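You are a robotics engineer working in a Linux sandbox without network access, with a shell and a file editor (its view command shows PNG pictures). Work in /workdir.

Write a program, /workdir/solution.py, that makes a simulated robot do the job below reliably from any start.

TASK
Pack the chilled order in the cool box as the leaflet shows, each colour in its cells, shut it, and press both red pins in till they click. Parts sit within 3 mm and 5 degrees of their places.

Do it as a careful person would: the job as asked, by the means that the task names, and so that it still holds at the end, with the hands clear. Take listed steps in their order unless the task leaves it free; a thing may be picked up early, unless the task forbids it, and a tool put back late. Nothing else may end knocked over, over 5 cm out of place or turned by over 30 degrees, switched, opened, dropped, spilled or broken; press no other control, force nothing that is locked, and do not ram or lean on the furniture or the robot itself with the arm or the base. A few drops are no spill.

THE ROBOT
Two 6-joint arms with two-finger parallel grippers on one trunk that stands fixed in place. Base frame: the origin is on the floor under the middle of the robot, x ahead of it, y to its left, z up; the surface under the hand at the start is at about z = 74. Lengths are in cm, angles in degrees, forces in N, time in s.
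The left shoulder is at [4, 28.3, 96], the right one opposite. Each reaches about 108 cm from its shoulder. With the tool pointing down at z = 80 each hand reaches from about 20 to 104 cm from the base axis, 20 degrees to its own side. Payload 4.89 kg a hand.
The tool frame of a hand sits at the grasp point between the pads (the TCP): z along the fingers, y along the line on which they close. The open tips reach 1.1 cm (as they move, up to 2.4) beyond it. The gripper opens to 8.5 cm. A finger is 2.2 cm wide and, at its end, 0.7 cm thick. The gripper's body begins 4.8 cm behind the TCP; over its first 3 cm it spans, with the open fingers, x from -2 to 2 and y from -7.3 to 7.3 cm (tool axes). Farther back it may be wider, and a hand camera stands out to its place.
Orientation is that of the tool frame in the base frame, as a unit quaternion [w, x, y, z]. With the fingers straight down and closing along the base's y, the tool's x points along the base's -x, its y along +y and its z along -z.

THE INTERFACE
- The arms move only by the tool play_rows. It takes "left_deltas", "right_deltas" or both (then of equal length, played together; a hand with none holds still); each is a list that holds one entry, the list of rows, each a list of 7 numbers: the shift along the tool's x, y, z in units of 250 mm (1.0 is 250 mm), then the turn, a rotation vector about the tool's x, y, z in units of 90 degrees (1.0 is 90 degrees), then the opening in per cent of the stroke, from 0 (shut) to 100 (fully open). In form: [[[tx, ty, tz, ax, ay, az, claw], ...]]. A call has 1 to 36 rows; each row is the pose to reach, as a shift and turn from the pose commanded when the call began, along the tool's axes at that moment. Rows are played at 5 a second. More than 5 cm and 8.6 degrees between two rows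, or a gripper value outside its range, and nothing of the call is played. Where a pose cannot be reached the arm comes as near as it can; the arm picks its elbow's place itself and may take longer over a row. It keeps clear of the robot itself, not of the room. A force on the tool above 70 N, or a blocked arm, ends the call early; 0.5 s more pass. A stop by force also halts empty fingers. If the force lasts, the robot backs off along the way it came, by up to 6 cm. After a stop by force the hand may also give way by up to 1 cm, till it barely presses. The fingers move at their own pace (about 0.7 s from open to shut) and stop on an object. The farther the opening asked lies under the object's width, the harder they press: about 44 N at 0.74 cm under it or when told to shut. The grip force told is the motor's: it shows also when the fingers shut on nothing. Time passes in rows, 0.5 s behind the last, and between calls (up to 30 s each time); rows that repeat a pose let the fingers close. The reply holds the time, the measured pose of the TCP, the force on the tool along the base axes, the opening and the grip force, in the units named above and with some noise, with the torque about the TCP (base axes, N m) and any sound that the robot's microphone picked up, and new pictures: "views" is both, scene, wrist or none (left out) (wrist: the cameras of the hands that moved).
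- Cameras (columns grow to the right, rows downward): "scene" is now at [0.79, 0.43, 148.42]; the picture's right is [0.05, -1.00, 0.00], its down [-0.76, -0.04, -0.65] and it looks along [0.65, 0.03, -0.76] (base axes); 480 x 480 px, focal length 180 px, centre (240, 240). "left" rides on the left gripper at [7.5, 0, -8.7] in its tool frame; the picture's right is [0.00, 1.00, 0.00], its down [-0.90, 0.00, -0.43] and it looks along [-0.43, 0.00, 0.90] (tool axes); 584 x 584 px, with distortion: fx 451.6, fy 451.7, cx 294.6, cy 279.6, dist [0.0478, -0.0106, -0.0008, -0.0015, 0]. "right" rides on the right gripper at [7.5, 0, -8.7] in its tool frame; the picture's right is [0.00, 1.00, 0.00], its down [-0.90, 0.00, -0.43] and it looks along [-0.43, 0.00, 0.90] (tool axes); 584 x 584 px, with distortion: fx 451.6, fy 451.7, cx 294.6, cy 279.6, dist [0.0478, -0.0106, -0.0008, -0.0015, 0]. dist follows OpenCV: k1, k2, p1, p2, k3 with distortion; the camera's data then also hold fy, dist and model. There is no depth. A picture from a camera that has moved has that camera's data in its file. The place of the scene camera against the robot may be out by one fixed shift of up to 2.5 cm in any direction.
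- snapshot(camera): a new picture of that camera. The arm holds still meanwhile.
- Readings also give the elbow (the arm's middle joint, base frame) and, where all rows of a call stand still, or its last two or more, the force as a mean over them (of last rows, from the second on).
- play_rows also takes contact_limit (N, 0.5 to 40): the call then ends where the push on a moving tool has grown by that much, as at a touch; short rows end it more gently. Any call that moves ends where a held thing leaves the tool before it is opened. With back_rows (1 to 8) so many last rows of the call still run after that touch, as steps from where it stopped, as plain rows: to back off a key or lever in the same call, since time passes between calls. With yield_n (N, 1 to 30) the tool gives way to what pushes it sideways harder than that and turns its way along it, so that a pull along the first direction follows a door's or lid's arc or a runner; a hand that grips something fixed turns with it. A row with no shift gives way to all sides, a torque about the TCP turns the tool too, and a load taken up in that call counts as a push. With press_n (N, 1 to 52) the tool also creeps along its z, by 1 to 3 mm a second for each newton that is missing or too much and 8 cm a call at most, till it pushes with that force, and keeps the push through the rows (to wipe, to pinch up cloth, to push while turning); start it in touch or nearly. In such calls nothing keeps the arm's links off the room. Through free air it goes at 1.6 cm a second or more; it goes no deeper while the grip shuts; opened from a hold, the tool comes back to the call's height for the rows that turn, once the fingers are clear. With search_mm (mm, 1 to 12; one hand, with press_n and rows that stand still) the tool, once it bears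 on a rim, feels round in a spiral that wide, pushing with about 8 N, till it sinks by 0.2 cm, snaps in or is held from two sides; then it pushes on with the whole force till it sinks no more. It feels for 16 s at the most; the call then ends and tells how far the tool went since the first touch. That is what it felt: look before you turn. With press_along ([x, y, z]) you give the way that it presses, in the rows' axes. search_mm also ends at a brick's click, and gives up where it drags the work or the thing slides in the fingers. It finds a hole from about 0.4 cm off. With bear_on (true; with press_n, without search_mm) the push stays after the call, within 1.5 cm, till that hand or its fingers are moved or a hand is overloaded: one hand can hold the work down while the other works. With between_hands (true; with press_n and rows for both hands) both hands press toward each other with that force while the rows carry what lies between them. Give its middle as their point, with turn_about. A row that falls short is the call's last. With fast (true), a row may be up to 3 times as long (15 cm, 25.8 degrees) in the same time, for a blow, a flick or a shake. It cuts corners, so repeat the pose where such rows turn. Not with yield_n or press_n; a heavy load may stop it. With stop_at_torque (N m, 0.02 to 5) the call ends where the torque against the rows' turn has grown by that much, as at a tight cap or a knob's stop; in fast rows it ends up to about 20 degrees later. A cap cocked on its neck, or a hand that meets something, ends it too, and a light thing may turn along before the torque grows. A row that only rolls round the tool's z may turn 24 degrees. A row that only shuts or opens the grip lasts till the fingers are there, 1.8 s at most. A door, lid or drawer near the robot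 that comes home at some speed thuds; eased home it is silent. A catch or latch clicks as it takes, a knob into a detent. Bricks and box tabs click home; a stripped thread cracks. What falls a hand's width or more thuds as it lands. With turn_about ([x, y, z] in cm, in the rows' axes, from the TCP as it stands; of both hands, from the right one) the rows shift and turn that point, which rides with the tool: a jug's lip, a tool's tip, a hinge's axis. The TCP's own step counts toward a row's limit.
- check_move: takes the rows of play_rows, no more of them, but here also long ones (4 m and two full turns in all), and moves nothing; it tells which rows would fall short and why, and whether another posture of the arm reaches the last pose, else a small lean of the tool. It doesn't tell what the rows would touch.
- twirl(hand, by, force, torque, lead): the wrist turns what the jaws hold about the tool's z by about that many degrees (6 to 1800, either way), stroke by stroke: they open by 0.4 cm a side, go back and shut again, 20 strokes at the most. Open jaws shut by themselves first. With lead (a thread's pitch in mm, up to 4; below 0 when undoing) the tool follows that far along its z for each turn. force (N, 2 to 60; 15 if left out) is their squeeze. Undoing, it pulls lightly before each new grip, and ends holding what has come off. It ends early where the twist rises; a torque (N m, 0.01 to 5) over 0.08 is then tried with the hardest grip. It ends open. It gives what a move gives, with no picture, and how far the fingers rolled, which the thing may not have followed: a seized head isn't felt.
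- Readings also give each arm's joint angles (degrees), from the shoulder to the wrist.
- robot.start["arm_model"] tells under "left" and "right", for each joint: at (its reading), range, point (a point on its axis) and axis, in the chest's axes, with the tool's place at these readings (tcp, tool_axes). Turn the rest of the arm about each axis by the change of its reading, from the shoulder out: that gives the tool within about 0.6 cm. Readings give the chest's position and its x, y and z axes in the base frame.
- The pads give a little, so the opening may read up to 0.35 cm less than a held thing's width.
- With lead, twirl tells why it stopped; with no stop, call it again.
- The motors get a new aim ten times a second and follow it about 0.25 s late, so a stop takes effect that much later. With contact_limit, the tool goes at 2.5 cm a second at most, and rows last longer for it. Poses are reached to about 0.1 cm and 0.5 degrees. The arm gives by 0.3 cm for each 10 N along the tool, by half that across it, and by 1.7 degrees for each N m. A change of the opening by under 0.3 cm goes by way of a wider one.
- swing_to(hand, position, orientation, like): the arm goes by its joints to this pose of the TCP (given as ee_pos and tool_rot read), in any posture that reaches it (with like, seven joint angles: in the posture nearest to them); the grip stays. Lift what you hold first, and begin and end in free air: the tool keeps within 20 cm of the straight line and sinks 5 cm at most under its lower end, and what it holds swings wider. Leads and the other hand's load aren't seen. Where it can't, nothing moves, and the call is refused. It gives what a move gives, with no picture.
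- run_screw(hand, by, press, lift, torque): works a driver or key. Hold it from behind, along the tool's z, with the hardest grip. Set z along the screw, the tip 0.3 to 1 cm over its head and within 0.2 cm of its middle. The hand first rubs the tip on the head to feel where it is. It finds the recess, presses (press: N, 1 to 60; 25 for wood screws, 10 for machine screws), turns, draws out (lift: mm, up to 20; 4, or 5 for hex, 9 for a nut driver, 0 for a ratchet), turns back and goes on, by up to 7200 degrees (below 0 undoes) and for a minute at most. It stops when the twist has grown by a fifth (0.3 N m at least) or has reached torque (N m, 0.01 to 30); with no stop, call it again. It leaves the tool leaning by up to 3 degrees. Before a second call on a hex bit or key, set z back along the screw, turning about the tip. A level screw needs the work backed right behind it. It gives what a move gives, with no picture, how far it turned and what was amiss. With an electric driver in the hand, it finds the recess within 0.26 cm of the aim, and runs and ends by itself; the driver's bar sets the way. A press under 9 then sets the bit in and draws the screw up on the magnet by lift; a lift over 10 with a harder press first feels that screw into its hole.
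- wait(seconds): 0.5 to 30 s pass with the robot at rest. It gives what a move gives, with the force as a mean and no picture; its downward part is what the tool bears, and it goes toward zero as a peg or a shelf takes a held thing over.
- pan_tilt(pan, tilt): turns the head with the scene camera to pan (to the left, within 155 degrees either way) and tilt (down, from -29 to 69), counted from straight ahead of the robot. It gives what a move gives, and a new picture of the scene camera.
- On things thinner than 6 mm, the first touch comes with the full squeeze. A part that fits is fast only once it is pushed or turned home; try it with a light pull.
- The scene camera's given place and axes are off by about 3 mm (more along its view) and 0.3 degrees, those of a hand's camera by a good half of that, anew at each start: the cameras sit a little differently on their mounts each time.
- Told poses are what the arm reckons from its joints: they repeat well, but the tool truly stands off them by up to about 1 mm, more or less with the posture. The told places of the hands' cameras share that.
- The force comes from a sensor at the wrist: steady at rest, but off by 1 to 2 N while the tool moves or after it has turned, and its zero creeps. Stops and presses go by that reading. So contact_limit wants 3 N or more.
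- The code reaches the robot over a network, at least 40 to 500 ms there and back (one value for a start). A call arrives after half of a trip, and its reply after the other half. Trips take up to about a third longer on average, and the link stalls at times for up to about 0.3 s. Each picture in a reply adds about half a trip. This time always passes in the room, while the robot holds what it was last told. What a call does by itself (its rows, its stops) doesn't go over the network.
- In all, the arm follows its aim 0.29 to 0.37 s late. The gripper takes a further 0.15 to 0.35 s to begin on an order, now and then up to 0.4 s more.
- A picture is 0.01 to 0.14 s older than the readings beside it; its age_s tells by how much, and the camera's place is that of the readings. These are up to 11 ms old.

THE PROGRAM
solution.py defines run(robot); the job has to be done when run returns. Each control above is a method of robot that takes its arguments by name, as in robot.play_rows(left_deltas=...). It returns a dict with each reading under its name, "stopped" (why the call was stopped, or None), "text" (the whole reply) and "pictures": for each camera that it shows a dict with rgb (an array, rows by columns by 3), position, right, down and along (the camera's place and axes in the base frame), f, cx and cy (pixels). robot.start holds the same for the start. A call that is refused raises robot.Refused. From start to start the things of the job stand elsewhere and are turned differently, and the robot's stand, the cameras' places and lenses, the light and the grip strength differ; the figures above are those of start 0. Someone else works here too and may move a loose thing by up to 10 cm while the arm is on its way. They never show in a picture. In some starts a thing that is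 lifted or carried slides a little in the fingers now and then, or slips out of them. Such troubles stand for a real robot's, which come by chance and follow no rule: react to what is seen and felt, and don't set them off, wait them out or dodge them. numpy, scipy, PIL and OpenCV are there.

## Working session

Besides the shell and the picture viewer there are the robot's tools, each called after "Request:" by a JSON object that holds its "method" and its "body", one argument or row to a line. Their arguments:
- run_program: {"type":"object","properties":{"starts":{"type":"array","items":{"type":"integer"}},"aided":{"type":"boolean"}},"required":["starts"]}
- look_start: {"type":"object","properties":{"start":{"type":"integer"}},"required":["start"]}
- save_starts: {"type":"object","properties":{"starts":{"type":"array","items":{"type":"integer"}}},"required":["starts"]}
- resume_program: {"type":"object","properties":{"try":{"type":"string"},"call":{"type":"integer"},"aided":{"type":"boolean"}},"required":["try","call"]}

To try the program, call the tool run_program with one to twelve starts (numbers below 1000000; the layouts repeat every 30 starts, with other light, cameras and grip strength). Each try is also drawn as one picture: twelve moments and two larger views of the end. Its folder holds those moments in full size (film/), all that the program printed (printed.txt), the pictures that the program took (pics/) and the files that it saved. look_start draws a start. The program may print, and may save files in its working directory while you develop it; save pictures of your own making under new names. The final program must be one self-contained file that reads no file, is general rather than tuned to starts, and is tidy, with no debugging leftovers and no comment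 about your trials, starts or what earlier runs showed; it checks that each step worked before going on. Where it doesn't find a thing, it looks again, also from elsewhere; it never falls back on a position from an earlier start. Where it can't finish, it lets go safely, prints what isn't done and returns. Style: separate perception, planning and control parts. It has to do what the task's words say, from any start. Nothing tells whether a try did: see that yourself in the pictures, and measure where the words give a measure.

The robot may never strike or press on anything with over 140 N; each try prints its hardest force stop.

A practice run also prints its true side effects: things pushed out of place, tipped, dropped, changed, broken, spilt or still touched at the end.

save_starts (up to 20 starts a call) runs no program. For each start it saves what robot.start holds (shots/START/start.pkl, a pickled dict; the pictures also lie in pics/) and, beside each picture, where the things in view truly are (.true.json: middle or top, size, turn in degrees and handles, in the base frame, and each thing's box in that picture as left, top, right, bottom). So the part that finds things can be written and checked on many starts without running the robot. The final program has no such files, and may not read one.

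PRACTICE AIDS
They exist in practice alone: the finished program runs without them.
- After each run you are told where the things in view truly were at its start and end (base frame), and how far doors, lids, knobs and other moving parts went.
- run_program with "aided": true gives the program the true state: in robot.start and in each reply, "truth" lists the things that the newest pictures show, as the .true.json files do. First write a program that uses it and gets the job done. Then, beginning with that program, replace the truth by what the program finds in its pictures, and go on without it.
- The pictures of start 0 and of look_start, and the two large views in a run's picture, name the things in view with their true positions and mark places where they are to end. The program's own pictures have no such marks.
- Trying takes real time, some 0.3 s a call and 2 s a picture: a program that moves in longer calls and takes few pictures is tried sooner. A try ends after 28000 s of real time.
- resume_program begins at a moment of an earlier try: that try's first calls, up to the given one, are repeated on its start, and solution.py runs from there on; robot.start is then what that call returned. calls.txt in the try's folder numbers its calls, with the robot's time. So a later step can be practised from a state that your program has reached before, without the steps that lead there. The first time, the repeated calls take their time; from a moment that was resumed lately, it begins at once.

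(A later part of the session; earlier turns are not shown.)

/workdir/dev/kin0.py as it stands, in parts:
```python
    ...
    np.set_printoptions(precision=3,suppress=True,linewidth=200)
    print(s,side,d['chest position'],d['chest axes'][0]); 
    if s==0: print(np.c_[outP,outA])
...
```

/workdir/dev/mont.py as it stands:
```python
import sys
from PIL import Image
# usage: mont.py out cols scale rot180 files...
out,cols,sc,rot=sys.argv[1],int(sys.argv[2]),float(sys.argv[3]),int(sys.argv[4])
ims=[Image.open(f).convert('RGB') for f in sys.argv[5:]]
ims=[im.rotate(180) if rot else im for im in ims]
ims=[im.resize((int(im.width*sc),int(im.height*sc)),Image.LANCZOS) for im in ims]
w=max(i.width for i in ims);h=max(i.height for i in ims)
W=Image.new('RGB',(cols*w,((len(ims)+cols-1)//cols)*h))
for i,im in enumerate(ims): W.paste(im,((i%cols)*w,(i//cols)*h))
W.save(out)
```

View /workdir/tmp/m.png

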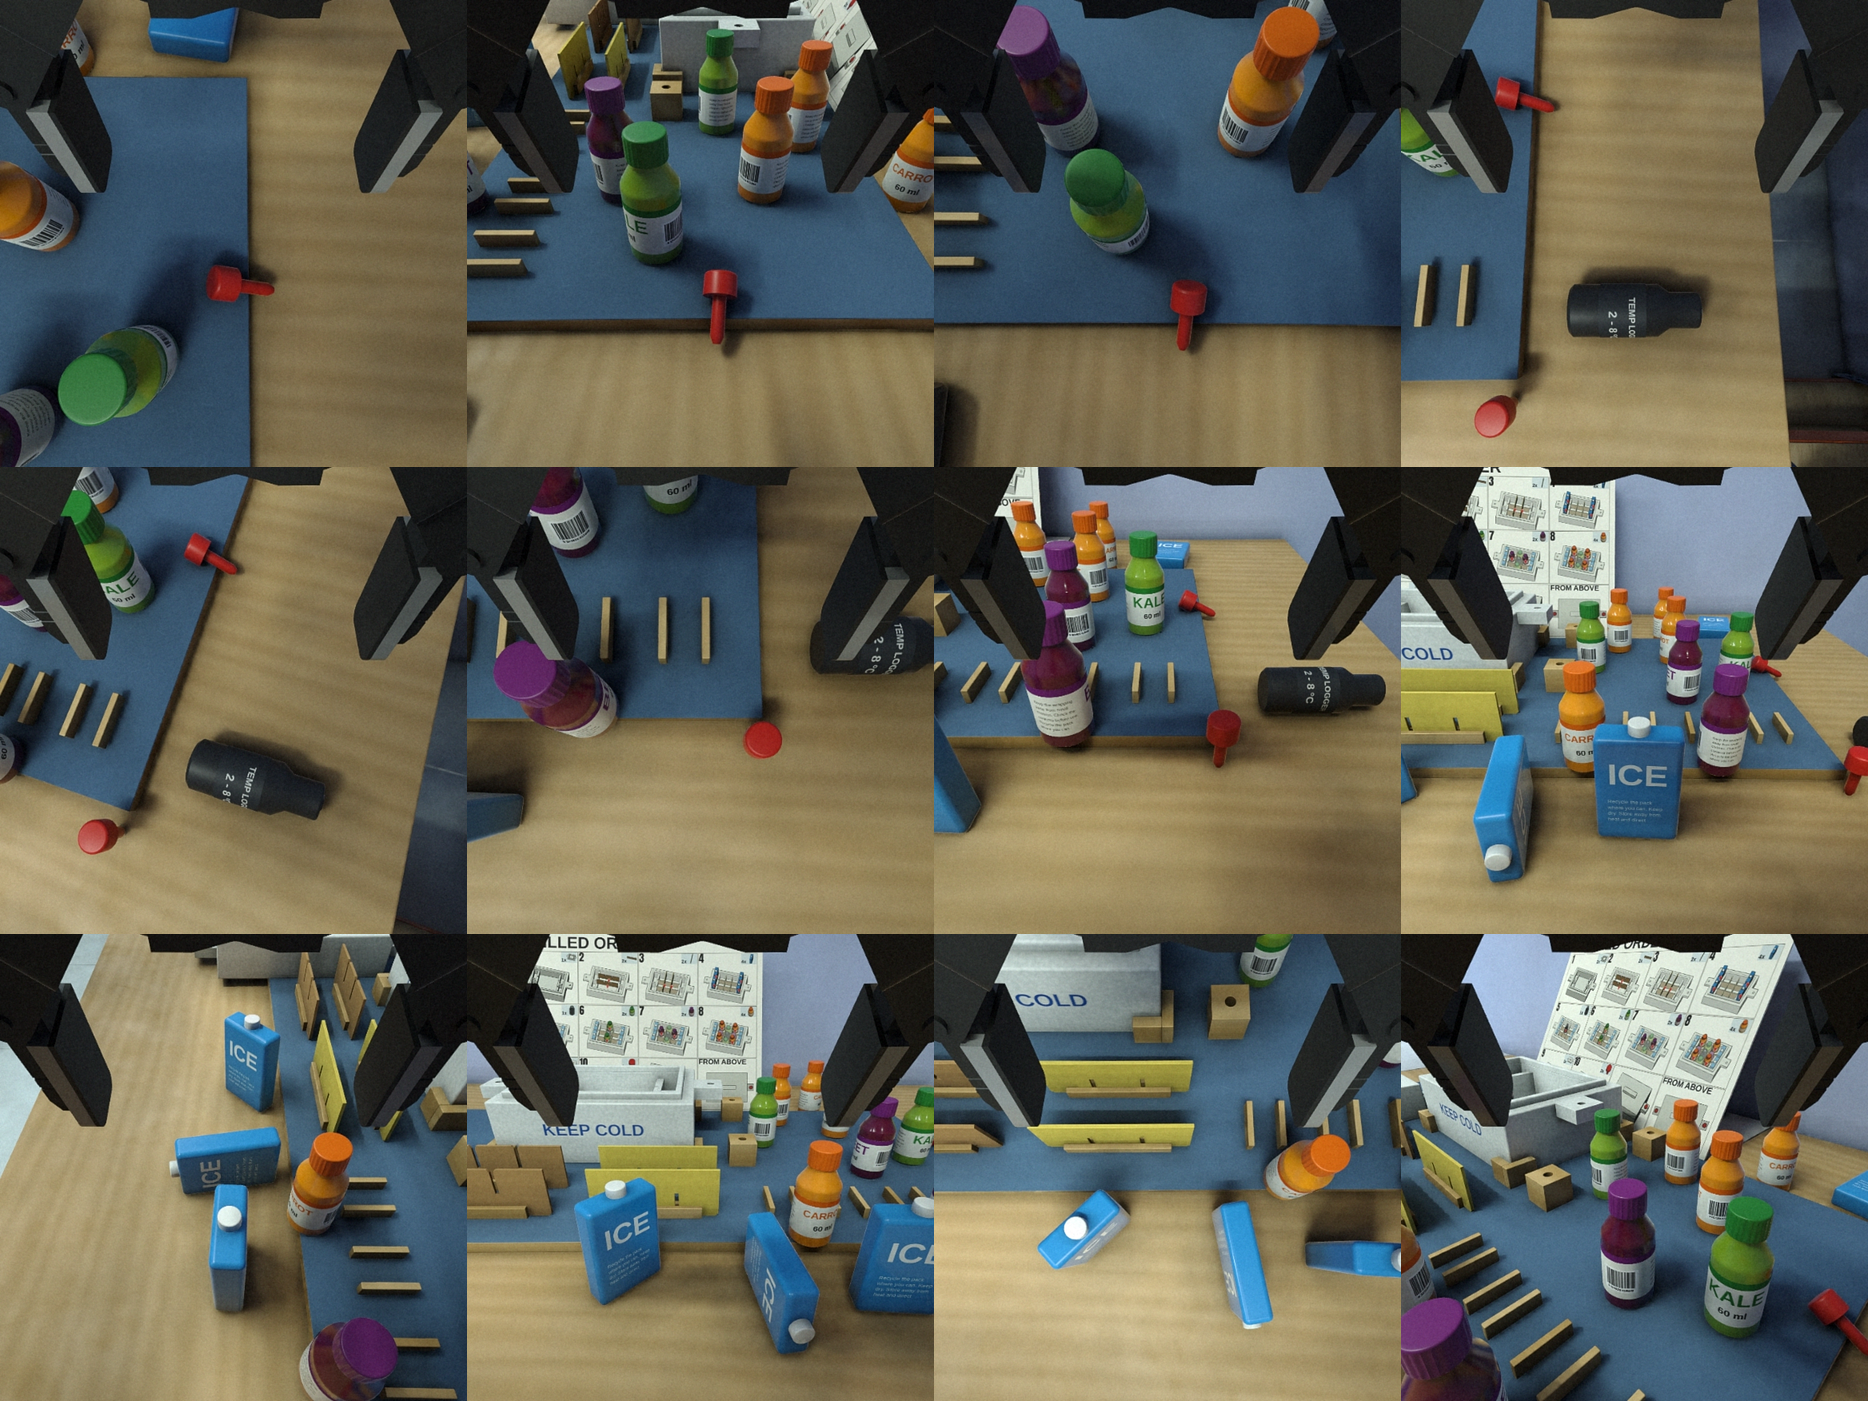

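```bash
cd /workdir; python3 dev/mont.py tmp/m.png 3 1.0 1 tmp/s4/{10,11,12,19,21,22}.png; python3 dev/mont.py tmp/m2.png 4 0.75 1 tmp/s4/{36,38,40,42,44,37,39,41}.png
```

```text
(no output)
```

View /workdir/tmp/m.png

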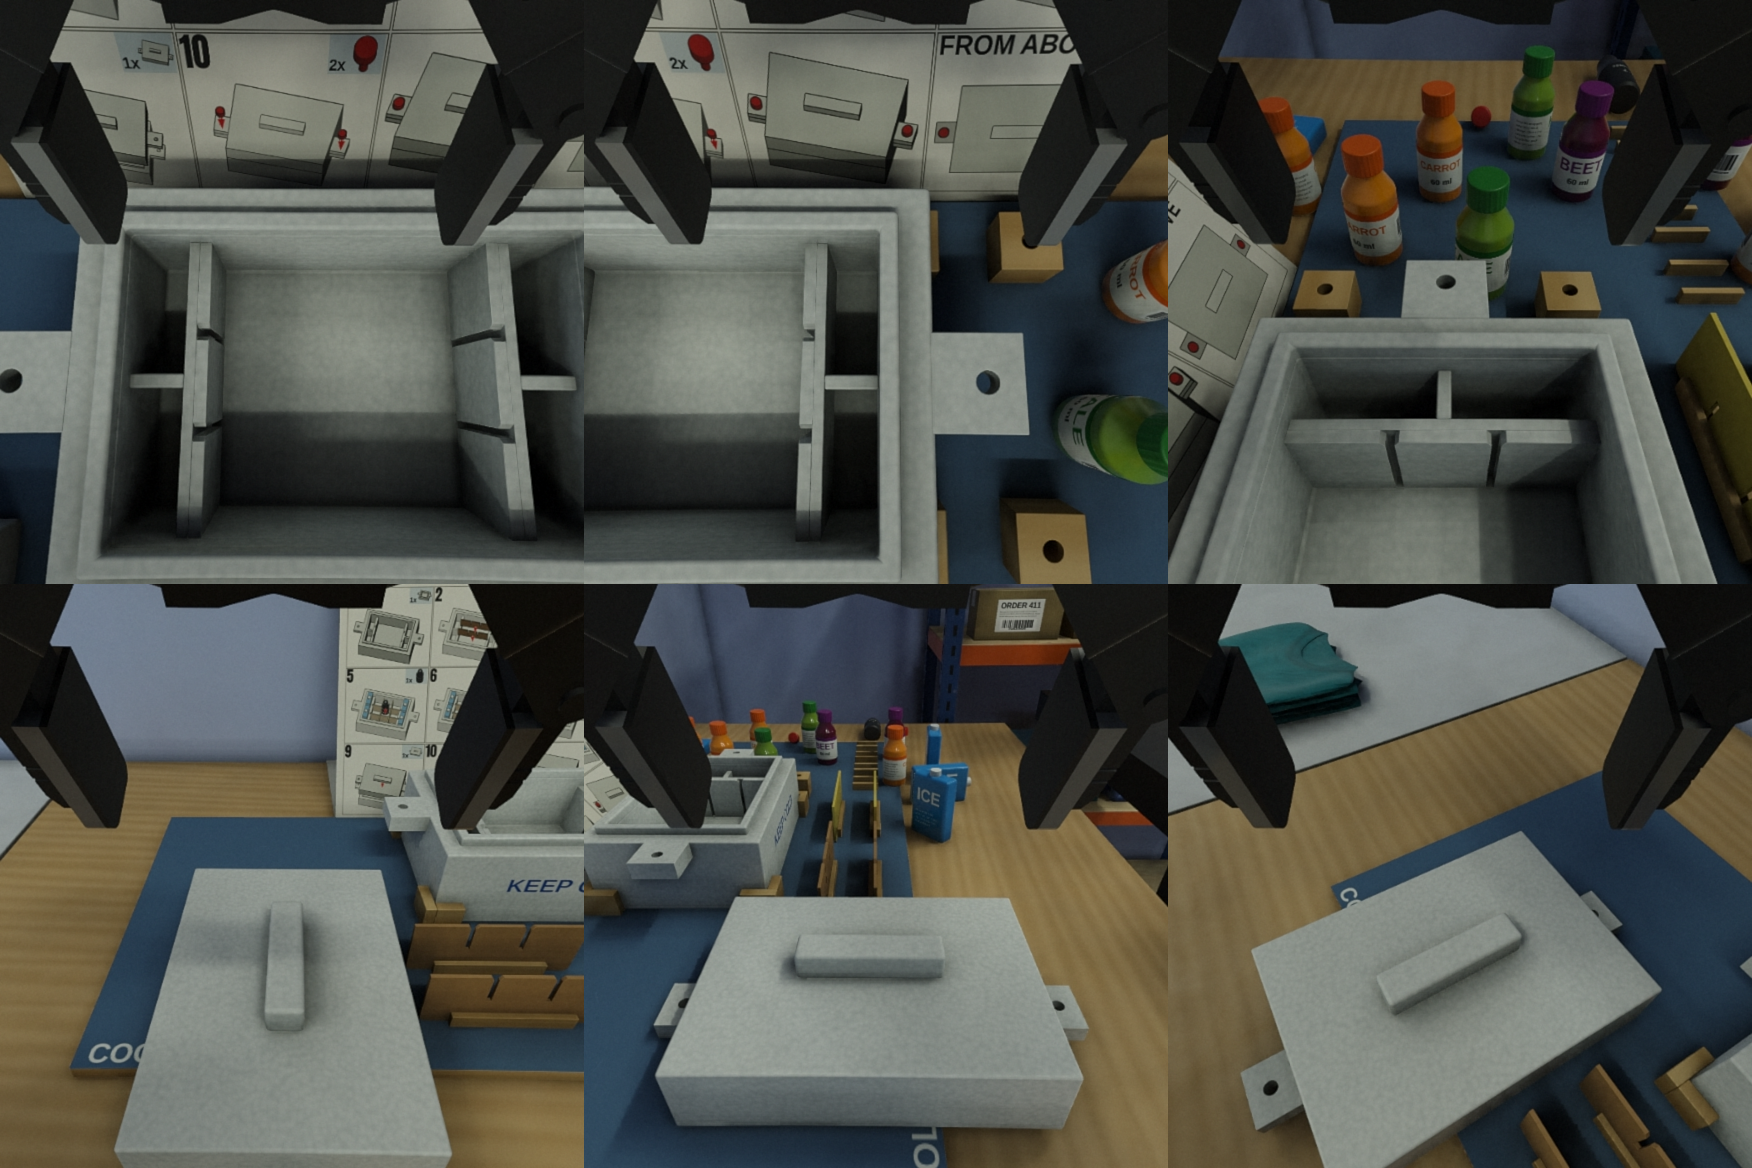

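View /workdir/tmp/m2.png

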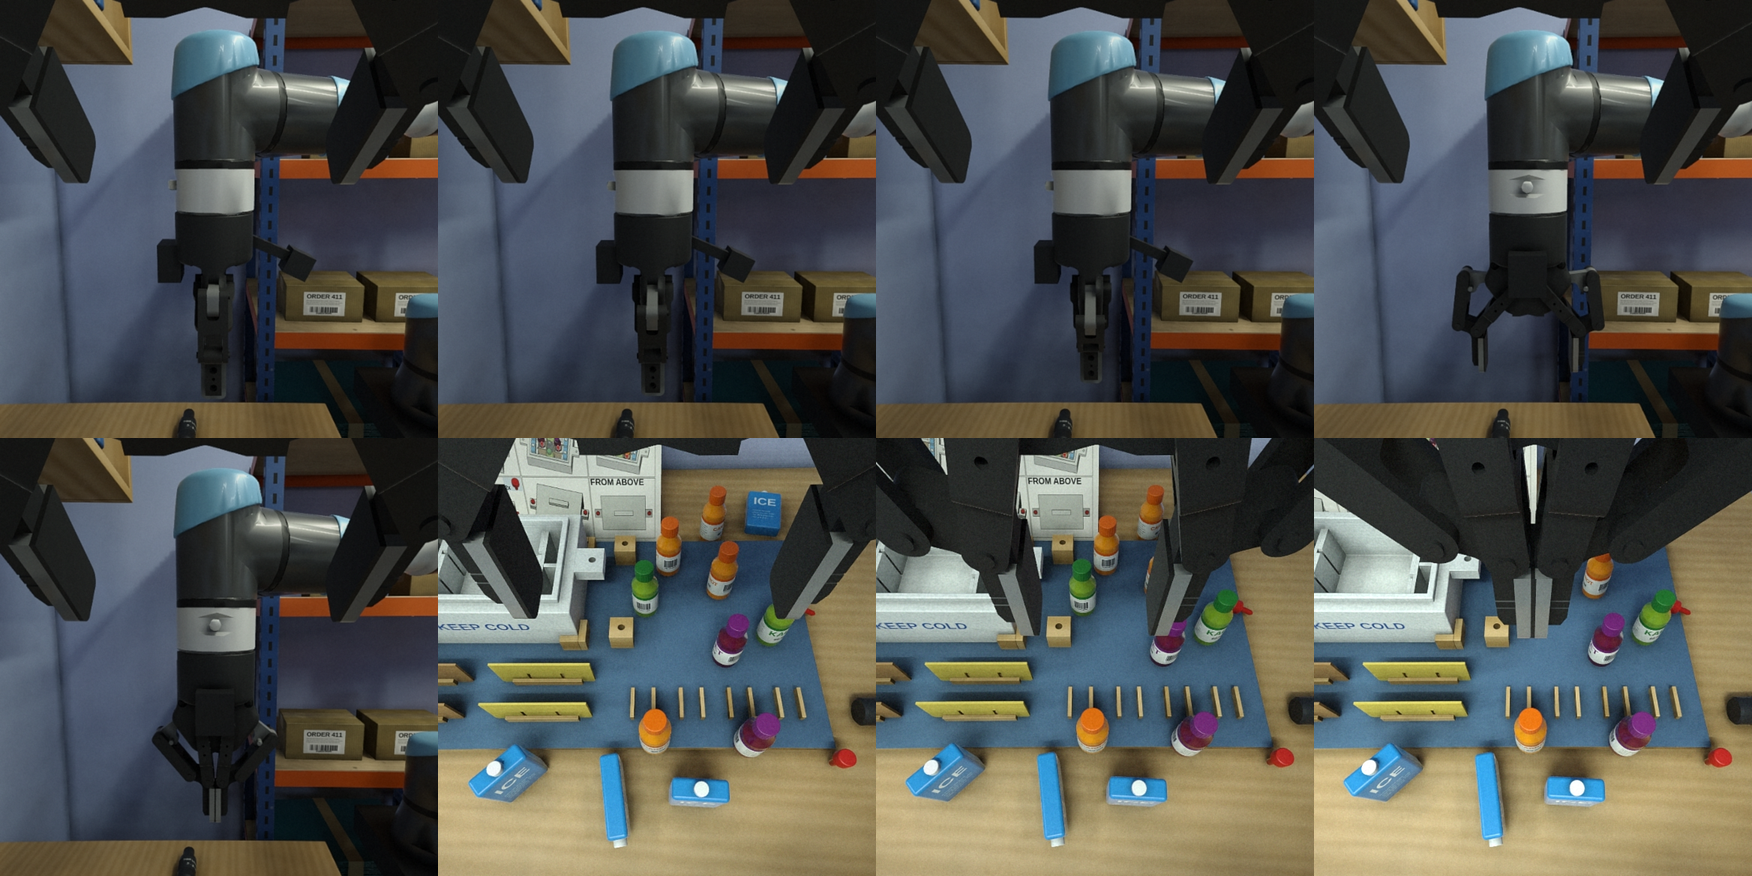

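```bash
cd /workdir; cat > dev/geo.py <<'E'
import numpy as np, cv2, pickle
from scipy.spatial.transform import Rotation as Rot
np.set_printoptions(precision=2,suppress=True,linewidth=170)
def camR(p): return np.array([p['right'],p['down'],p['along']],float)
def K(p): return np.array([[p['f'],0,p['cx']],[0,p.get('fy',p['f']),p['cy']],[0,0,1.]])
def D(p): return np.array(p.get('dist',np.zeros(5)),float)
def proj(p,X):
    X=np.asarray(X,float); c=(X.reshape(-1,3)-p['position'])@camR(p).T
    z=np.maximum(c[:,2],1e-3); x,y=c[:,0]/z,c[:,1]/z; k1,k2,p1,p2,k3=D(p); r2=np.minimum(x*x+y*y,3)
    s=1+k1*r2+k2*r2*r2
    u=x*s+2*p1*x*y+p2*(r2+2*x*x); v=y*s+p1*(r2+2*y*y)+2*p2*x*y
    return np.c_[u*p['f']+p['cx'],v*p.get('fy',p['f'])+p['cy']].reshape(X.shape[:-1]+(2,))
def ray(p,uv):
    n=cv2.undistortPoints(np.array(uv,float).reshape(-1,1,2),K(p),D(p)).reshape(-1,2)
    d=np.c_[n,np.ones(len(n))]@camR(p); return d/np.linalg.norm(d,axis=1)[:,None]
def onplane(p,uv,val,ax=2):
    d=ray(p,uv); t=(val-p['position'][ax])/d[:,ax]; return p['position']+d*t[:,None]
def tri(obs):
    A=np.zeros((3,3));b=np.zeros(3)
    for p,uv in obs:
        d=ray(p,[uv])[0]; M=np.eye(3)-np.outer(d,d); A+=M; b+=M@p['position']
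    X=np.linalg.solve(A,b); return X,[float(np.linalg.norm(proj(p,X)-uv).round(1)) for p,uv in obs]
def ortho(p,origin,ex,ey,xr,yr,s=40,grid=1.0,gamma=0.7):
    """plane picture: columns along ex, rows along -ey, with labelled ticks"""
    a=np.arange(xr[0],xr[1],1/s); b=np.arange(yr[1],yr[0],-1/s)
    X=np.array(origin,float)+a[None,:,None]*np.array(ex,float)+b[:,None,None]*np.array(ey,float)
    uv=proj(p,X).astype(np.float32)
    im=cv2.remap(p['rgb'],uv[...,0],uv[...,1],cv2.INTER_CUBIC)
    im=(255*(im/255.)**gamma).astype(np.uint8); ov=im.copy()
    for x in np.arange(np.ceil(xr[0]/grid)*grid,xr[1],grid):
        c=int(round((x-xr[0])*s)); cv2.line(ov,(c,0),(c,im.shape[0]),(255,0,255),1); cv2.putText(im,f'{x:g}',(c+2,10),0,0.35,(255,255,0)); cv2.putText(ov,f'{x:g}',(c+2,10),0,0.35,(255,255,0))
    for y in np.arange(np.ceil(yr[0]/grid)*grid,yr[1],grid):
        r=int(round((yr[1]-y)*s)); cv2.line(ov,(0,r),(im.shape[1],r),(255,0,255),1); cv2.putText(im,f'{y:g}',(0,r-2),0,0.35,(255,255,0)); cv2.putText(ov,f'{y:g}',(0,r-2),0,0.35,(255,255,0))
    return cv2.addWeighted(im,0.7,ov,0.3,0)
def save(name,ims,cols=None):
    ims=ims if isinstance(ims,list) else [ims]; cols=cols or len(ims)
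    h=max(i.shape[0] for i in ims); w=max(i.shape[1] for i in ims)
    W=np.zeros((h*((len(ims)+cols-1)//cols),w*cols,3),np.uint8)
    for k,i in enumerate(ims): W[(k//cols)*h:(k//cols)*h+i.shape[0],(k%cols)*w:(k%cols)*w+i.shape[1]]=i
    cv2.imwrite(name,W[...,::-1])
def load(run): return [s[2] for s in pickle.load(open(f'/workdir/runs/{run}/shots.pkl','rb'))]
E
python3 - <<'E'
import sys; sys.path.insert(0,'dev')
from geo import *
P=load('004_start0')
# plane sweep to find heights: compare two pictures on a plane
def best(pa,pb,xr,yr,zs):
    out=[]
    for z in zs:
        X=np.stack(np.meshgrid(np.arange(*xr,.04),np.arange(*yr,.04),[z]),-1)[:,:,0]
        v=[]
        for p in(pa,pb):
            uv=proj(p,X).astype(np.float32); g=cv2.remap(p['rgb'].astype(np.float32).mean(2),uv[...,0],uv[...,1],cv2.INTER_LINEAR); g=g-g.mean(); v.append(g/g.std())
        out.append((v[0]*v[1]).mean())
    k=np.argmax(out); return zs[k],out[k]
print('ear',best(P[0],P[1],(72,76),(-7,-3),np.arange(78,86,.05)))
save('tmp/m.png',ortho(P[0],[0,0,82.3],[0,-1,0],[1,0,0],(-26,10),(62,86),s=42))
E
```

```text
ear (np.float64(81.09999999999982), np.float32(0.8704498))
```

View /workdir/tmp/m.png

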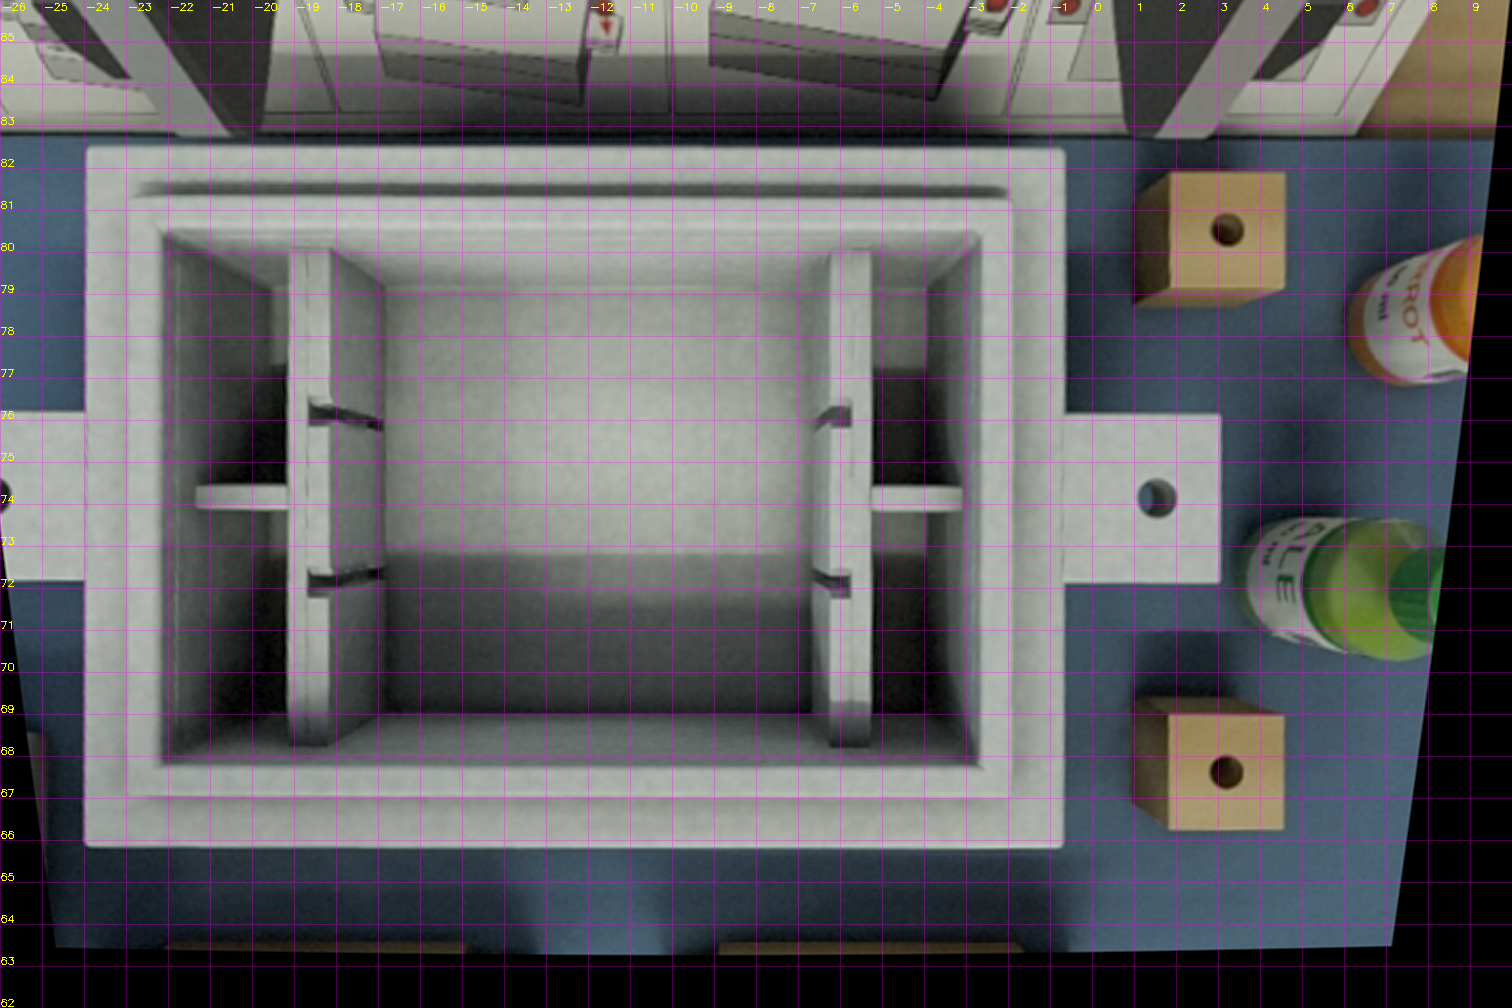

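```bash
cd /workdir; cat > dev/meas.py <<'E'
from geo import *
from scipy.ndimage import map_coordinates, gaussian_filter
from scipy.optimize import least_squares
def seg(a,b,step=0.3,m=0.15,n=None):
    a=np.array(a,float);b=np.array(b,float);L=np.linalg.norm(b-a); t=(b-a)/L
    u=np.linspace(m/L,1-m/L,n or 10); return np.c_[a+u[:,None]*(b-a),np.tile(t,(len(u),1))]
def rect(x0,x1,y0,y1,z,n=20):
    c=[(x0,y0,z),(x1,y0,z),(x1,y1,z),(x0,y1,z)]; return np.vstack([seg(c[i],c[(i+1)%4],n=n) for i in range(4)])
def circ(x,y,z,r,n=16):
    a=np.arange(n)*2*np.pi/n; return np.c_[x+r*np.cos(a),y+r*np.sin(a),np.full(n,z),-np.sin(a),np.cos(a),np.zeros(n)]
def hidden(X,eye,boxes,eps=0.04):
    d=eye-X; out=np.zeros(len(X),bool)
    for b in boxes:
        lo=np.array(b[::2])+eps;hi=np.array(b[1::2])-eps
        t0=(lo-X)/d;t1=(hi-X)/d
        tn=np.minimum(t0,t1).max(1);tf=np.maximum(t0,t1).min(1)
        out|=(tn<tf)&(tf>0)
    return out
def fingers(uv):
    u,v=uv.T
    return (u<8)|(u>576)|(v<8)|(v>550)|((v>330)&((u<150)|(u>435)))
def corrected(p,c,dp=np.zeros(3)):
    R=camR(p); q=dict(p); q['position']=p['position']+R.T@c[:3]+dp
    R2=Rot.from_rotvec(c[3:6]).as_matrix()@R; q['right'],q['down'],q['along']=R2; return q
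def fit(P,model,par,fixed=(),cal=None,rngs=(8,5,3,2,2),freecal=True,jitter=0.03,verbose=True,minstr=2.5):
    par=dict(par); names=[k for k in par if k not in fixed]; n=len(names)
    x=np.r_[[par[k] for k in names],np.zeros(6) if cal is None else cal,np.zeros(3*len(P))]; x0=x.copy()
    G=[gaussian_filter(np.sqrt(p['rgb'].astype(float))*16,(0.7,0.7,0)) for p in P]
    def un(x): return {**par,**dict(zip(names,x))},[corrected(p,x[n:n+6],x[n+6+3*i:n+9+3*i]) for i,p in enumerate(P)]
    for rg in rngs:
        q,Q=un(x); M=[]
        for p,g in zip(Q,G):
            E,B=model(q,p['position'])
            uv=proj(p,E[:,:3]); t=proj(p,E[:,:3]+0.05*E[:,3:])-uv; t/=np.linalg.norm(t,axis=1)[:,None]+1e-9; nn=np.c_[-t[:,1],t[:,0]]
            ok=~fingers(uv)&~hidden(E[:,:3],p['position'],B)
            s=np.arange(-rg-1,rg+1.01,0.25)
            pr=0
            for o in(-1.5,0,1.5):
                pts=uv[:,None]+s[None,:,None]*nn[:,None]+o*t[:,None]
                pr=pr+np.stack([map_coordinates(g[...,c],[pts[...,1],pts[...,0]],order=1,mode='nearest') for c in range(3)],-1)/3
            gr=np.sqrt(((pr[:,4:]-pr[:,:-4])**2).mean(-1)); s2=s[2:-2]
            pk=np.zeros_like(gr);pk[:,1:-1]=gr[:,1:-1]*((gr[:,1:-1]>=gr[:,2:])&(gr[:,1:-1]>=gr[:,:-2]))
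            k=(np.sqrt(pk)*np.exp(-(s2/rg)**2)).argmax(1); ok&=pk[np.arange(len(k)),k]>minstr
            M.append((ok,(uv+s2[k][:,None]*nn)[ok],nn[ok]))
        def res(x):
            q,Q=un(x); r=[]
            for p,(ok,tg,nn) in zip(Q,M):
                E,_=model(q,p['position']) if getattr(model,'view',0) or not r else (E,0)
                r.append(((proj(p,E[ok,:3])-tg)*nn).sum(1))
            w=np.r_[np.full(n,1/1.),np.full(3,1/.1 if freecal else 1e3),np.full(3,1/.002 if freecal else 1e5),np.full(3*len(P),1/jitter)]
            return np.r_[np.concatenate(r),(x-x0)*w]
        o=least_squares(res,x,loss='cauchy',f_scale=max(.5,rg/4),max_nfev=6,x_scale='jac'); x=o.x
    q,Q=un(x)
    if verbose: print({k:round(float(v),3) for k,v in q.items()},'\ncal',x[n:n+3],np.degrees(x[n+3:n+6]),'med res',np.median(abs(o.fun)).round(2),'jit',x[n+6:].std().round(3))
    return q,Q,x[n:n+6]
def overlay(p,model,q,sc=2,crop=None):
    E,B=model(q,p['position']); uv=proj(p,E[:,:3]); ok=~hidden(E[:,:3],p['position'],B)
    im=cv2.resize((255*(p['rgb']/255.)**.7).astype(np.uint8),None,fx=sc,fy=sc,interpolation=cv2.INTER_CUBIC)
    for u,v in (uv[ok]+.5)*sc-.5: cv2.circle(im,(int(round(u)),int(round(v))),1,(255,0,255),-1)
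    if crop:
        lo=np.clip((uv[ok].min(0)-10)*sc,0,None).astype(int);hi=((uv[ok].max(0)+10)*sc).astype(int); im=im[lo[1]:hi[1],lo[0]:hi[0]]
    return im[::-1,::-1].copy()
def place(E,B,q):
    R=Rot.from_euler('z',q.get('yaw',0),degrees=True).as_matrix(); c=np.array([q['x'],q['y'],0])
    return np.c_[E[:,:3]@R.T+c,E[:,3:]@R.T],[(b[0]+c[0],b[1]+c[0],b[2]+c[1],b[3]+c[1],b[4],b[5]) for b in B]
E
cat > dev/m_box.py <<'E'
from meas import *
P=load('004_start0')[:14]
def model(q,eye):
    g=type('o',(),q); E=[];B=[]
    E+=[rect(-g.ox,g.ox,-g.oy,g.oy,g.rim,30),rect(-g.lx,g.lx,-g.ly,g.ly,g.lip),rect(-g.ix,g.ix,-g.iy,g.iy,g.lip),rect(-g.fx,g.fx,-g.w0,g.w0,g.floor),rect(-g.ox,g.ox,-g.oy,g.oy,g.base)]
    for s in(1,-1):
        sp=lambda a,b:sorted((s*a,s*b))
        B+=[(*sp(g.ix,g.ox),-g.oy,g.oy,75.2,g.rim),(-g.ox,g.ox,*sp(g.iy,g.oy),75.2,g.rim),(*sp(g.ix,g.lx),-g.ly,g.ly,75.2,g.lip),(-g.lx,g.lx,*sp(g.iy,g.ly),75.2,g.lip),(-g.ix,g.ix,*sp(g.w0+.5,g.w1),75.2,g.wz),(-g.dx,g.dx,*sp(g.w1,g.iy),75.2,g.dz),(-g.ex,g.ex,*sp(g.oy,g.ey),g.eb,g.rim)]
        E+=[seg((-6,s*g.w1,g.wz),(6,s*g.w1,g.wz),n=20),circ(0,s*g.hy,g.rim,g.hr),seg((-g.ex,s*g.ey,g.rim),(g.ex,s*g.ey,g.rim)),seg((-g.ex,s*g.ey,g.eb),(g.ex,s*g.ey,g.eb))]
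        for a,b in((-6,-g.gx-.3),(-g.gx+.3,g.gx-.3),(g.gx+.3,6)):
            E.append(seg((a,s*g.w0,g.wz),(b,s*g.w0,g.wz))); B.append((a,b,*sp(g.w0,g.w1),75.2,g.wz))
        for t in(1,-1):
            E+=[seg((t*g.dx,s*g.w1,g.dz),(t*g.dx,s*g.iy,g.dz)),seg((t*g.ex,s*g.oy,g.rim),(t*g.ex,s*g.ey,g.rim)),seg((t*g.gx-.2,s*g.gy,g.wz),(t*g.gx+.2,s*g.gy,g.wz),n=3,m=.1)]
            for u in(1,-1):
                E+=[seg((t*g.gx+u*g.gw,s*g.w0,77),(t*g.gx+u*g.gw,s*g.w0,g.wz-.6)),seg((t*g.gx+u*g.gt,s*g.w0,g.wz),(t*g.gx+u*g.gt,s*g.gy,g.wz),n=3,m=.1)]
    E+=[]
    return place(np.vstack(E),B,q)
par=dict(x=74.15,y=12.3,yaw=0,ox=8.35,oy=11.65,rim=82.3,lx=7.0,ly=10.3,lip=83,ix=6.2,iy=9.5,fx=6.2,floor=76.7,base=75.2,w0=6.2,w1=7.2,wz=80.7,dx=.3,dz=80.7,ex=2,ey=15.3,eb=80.9,hy=13.8,hr=.45,gx=2.1,gw=.2,gt=.3,gy=6.7)
q,Q,cal=fit(P,model,par,rngs=(10,8,5,3,2,2))
pickle.dump((q,cal),open('/workdir/tmp/boxfit.pkl','wb'))
save('/workdir/tmp/m.png',[overlay(Q[i],model,q,1.6) for i in(11,12)])
E
cd dev; time python3 m_box.py
```

```text
{'x': 74.185, 'y': 12.233, 'yaw': -0.033, 'ox': 8.358, 'oy': 11.653, 'rim': 82.306, 'lx': 6.937, 'ly': 10.218, 'lip': 83.103, 'ix': 6.191, 'iy': 9.468, 'fx': 6.174, 'floor': 76.349, 'base': 75.556, 'w0': 6.233, 'w1': 7.256, 'wz': 81.055, 'dx': 0.313, 'dz': 81.453, 'ex': 2.013, 'ey': 14.42, 'eb': 4580406637684.66, 'hy': 13.823, 'hr': 0.429, 'gx': 2.07, 'gw': 0.102, 'gt': 0.195, 'gy': 6.764} 
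cal [-0.05 -0.   -0.01] [0.02 0.06 0.14] med res 0.5 jit 1811.403
real	0m3.894s
user	0m5.431s
sys	0m0.168s
```

View /workdir/tmp/m.png

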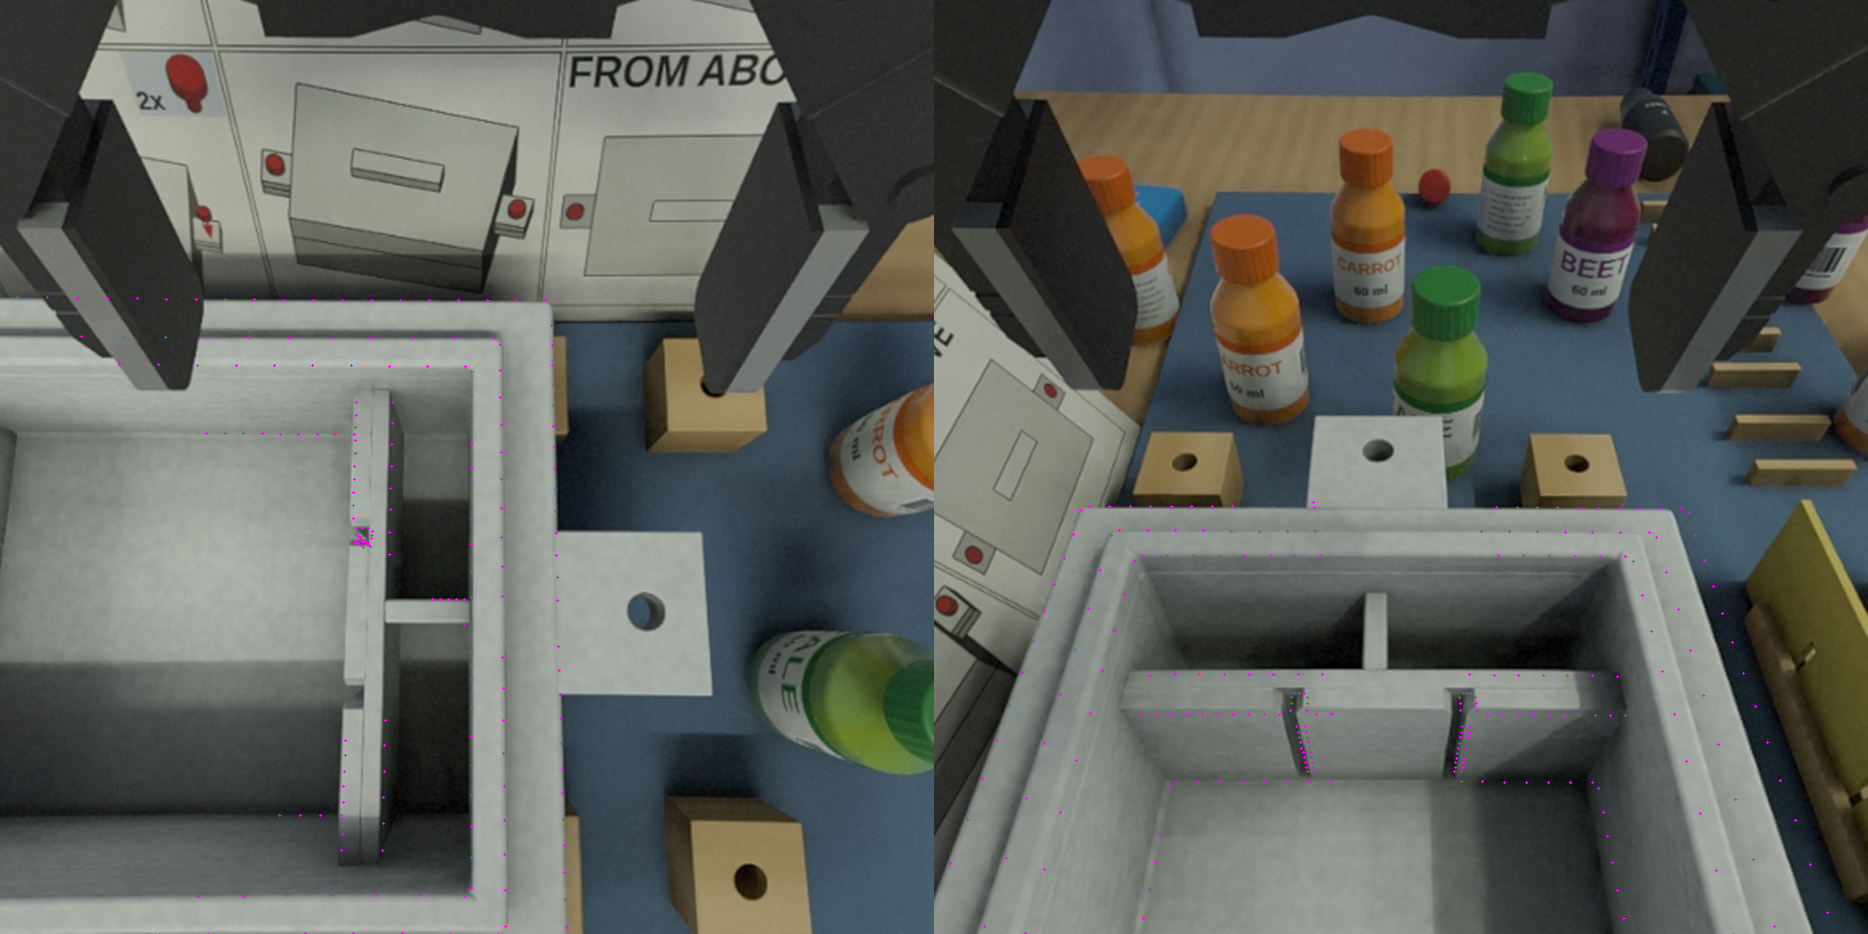

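```bash
cd /workdir/dev; python3 - <<'E'
s=open('meas.py').read()
s=s.replace("""        o=least_squares(res,x,loss='cauchy',f_scale=max(.5,rg/4),max_nfev=6,x_scale='jac'); x=o.x
""","""        r0=res(x); J=np.stack([(res(x+1e-4*e)-r0)/1e-4 for e in np.eye(len(x))],1); dx=np.zeros(len(x))
        for it in range(6):
            r=r0+J@dx; w=1/(1+(r/max(.5,rg/3))**2); w[:-len(x)]*=.3; w[-len(x):]=1
            dx=-np.linalg.solve(J.T@(J*w[:,None]),J.T@(w*r0))
        x=x+dx
""").replace("np.median(abs(o.fun))","np.median(abs(r))")
open('meas.py','w').write(s)
s=open('m_box.py').read()
s=s.replace("lx=7.0,ly=10.3,lip=83,","lx=6.95,ly=10.22,lip=83.1,").replace("floor=76.7","floor=76.4").replace("wz=80.7,dx=.3,dz=80.7","wz=81.2,dx=.3,dz=81.2").replace("w0=6.2,w1=7.2","w0=6.23,w1=7.25").replace("rngs=(10,8,5,3,2,2)","rngs=(5,4,3,2,2),fixed=('base',)").replace("y=12.3","y=12.23")
s=s.replace("[overlay(Q[i],model,q,1.6) for i in(11,12)]","[overlay(Q[12],model,q,4)[1000:2100,300:2000]]")
open('m_box.py','w').write(s)
E
python3 m_box.py
```

```text
{'x': 74.212, 'y': 12.14, 'yaw': -0.087, 'ox': 8.318, 'oy': 11.613, 'rim': 82.62, 'lx': 6.915, 'ly': 10.196, 'lip': 83.361, 'ix': 6.174, 'iy': 9.448, 'fx': 6.162, 'floor': 76.713, 'base': 75.2, 'w0': 6.138, 'w1': 7.152, 'wz': 81.681, 'dx': 0.309, 'dz': 81.719, 'ex': 2.006, 'ey': 15.318, 'eb': 81.888, 'hy': 13.807, 'hr': 0.45, 'gx': 2.087, 'gw': 0.159, 'gt': 0.141, 'gy': 6.669} 
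cal [-0.1   0.08 -0.2 ] [0.06 0.1  0.08] med res 0.26 jit 0.039
```

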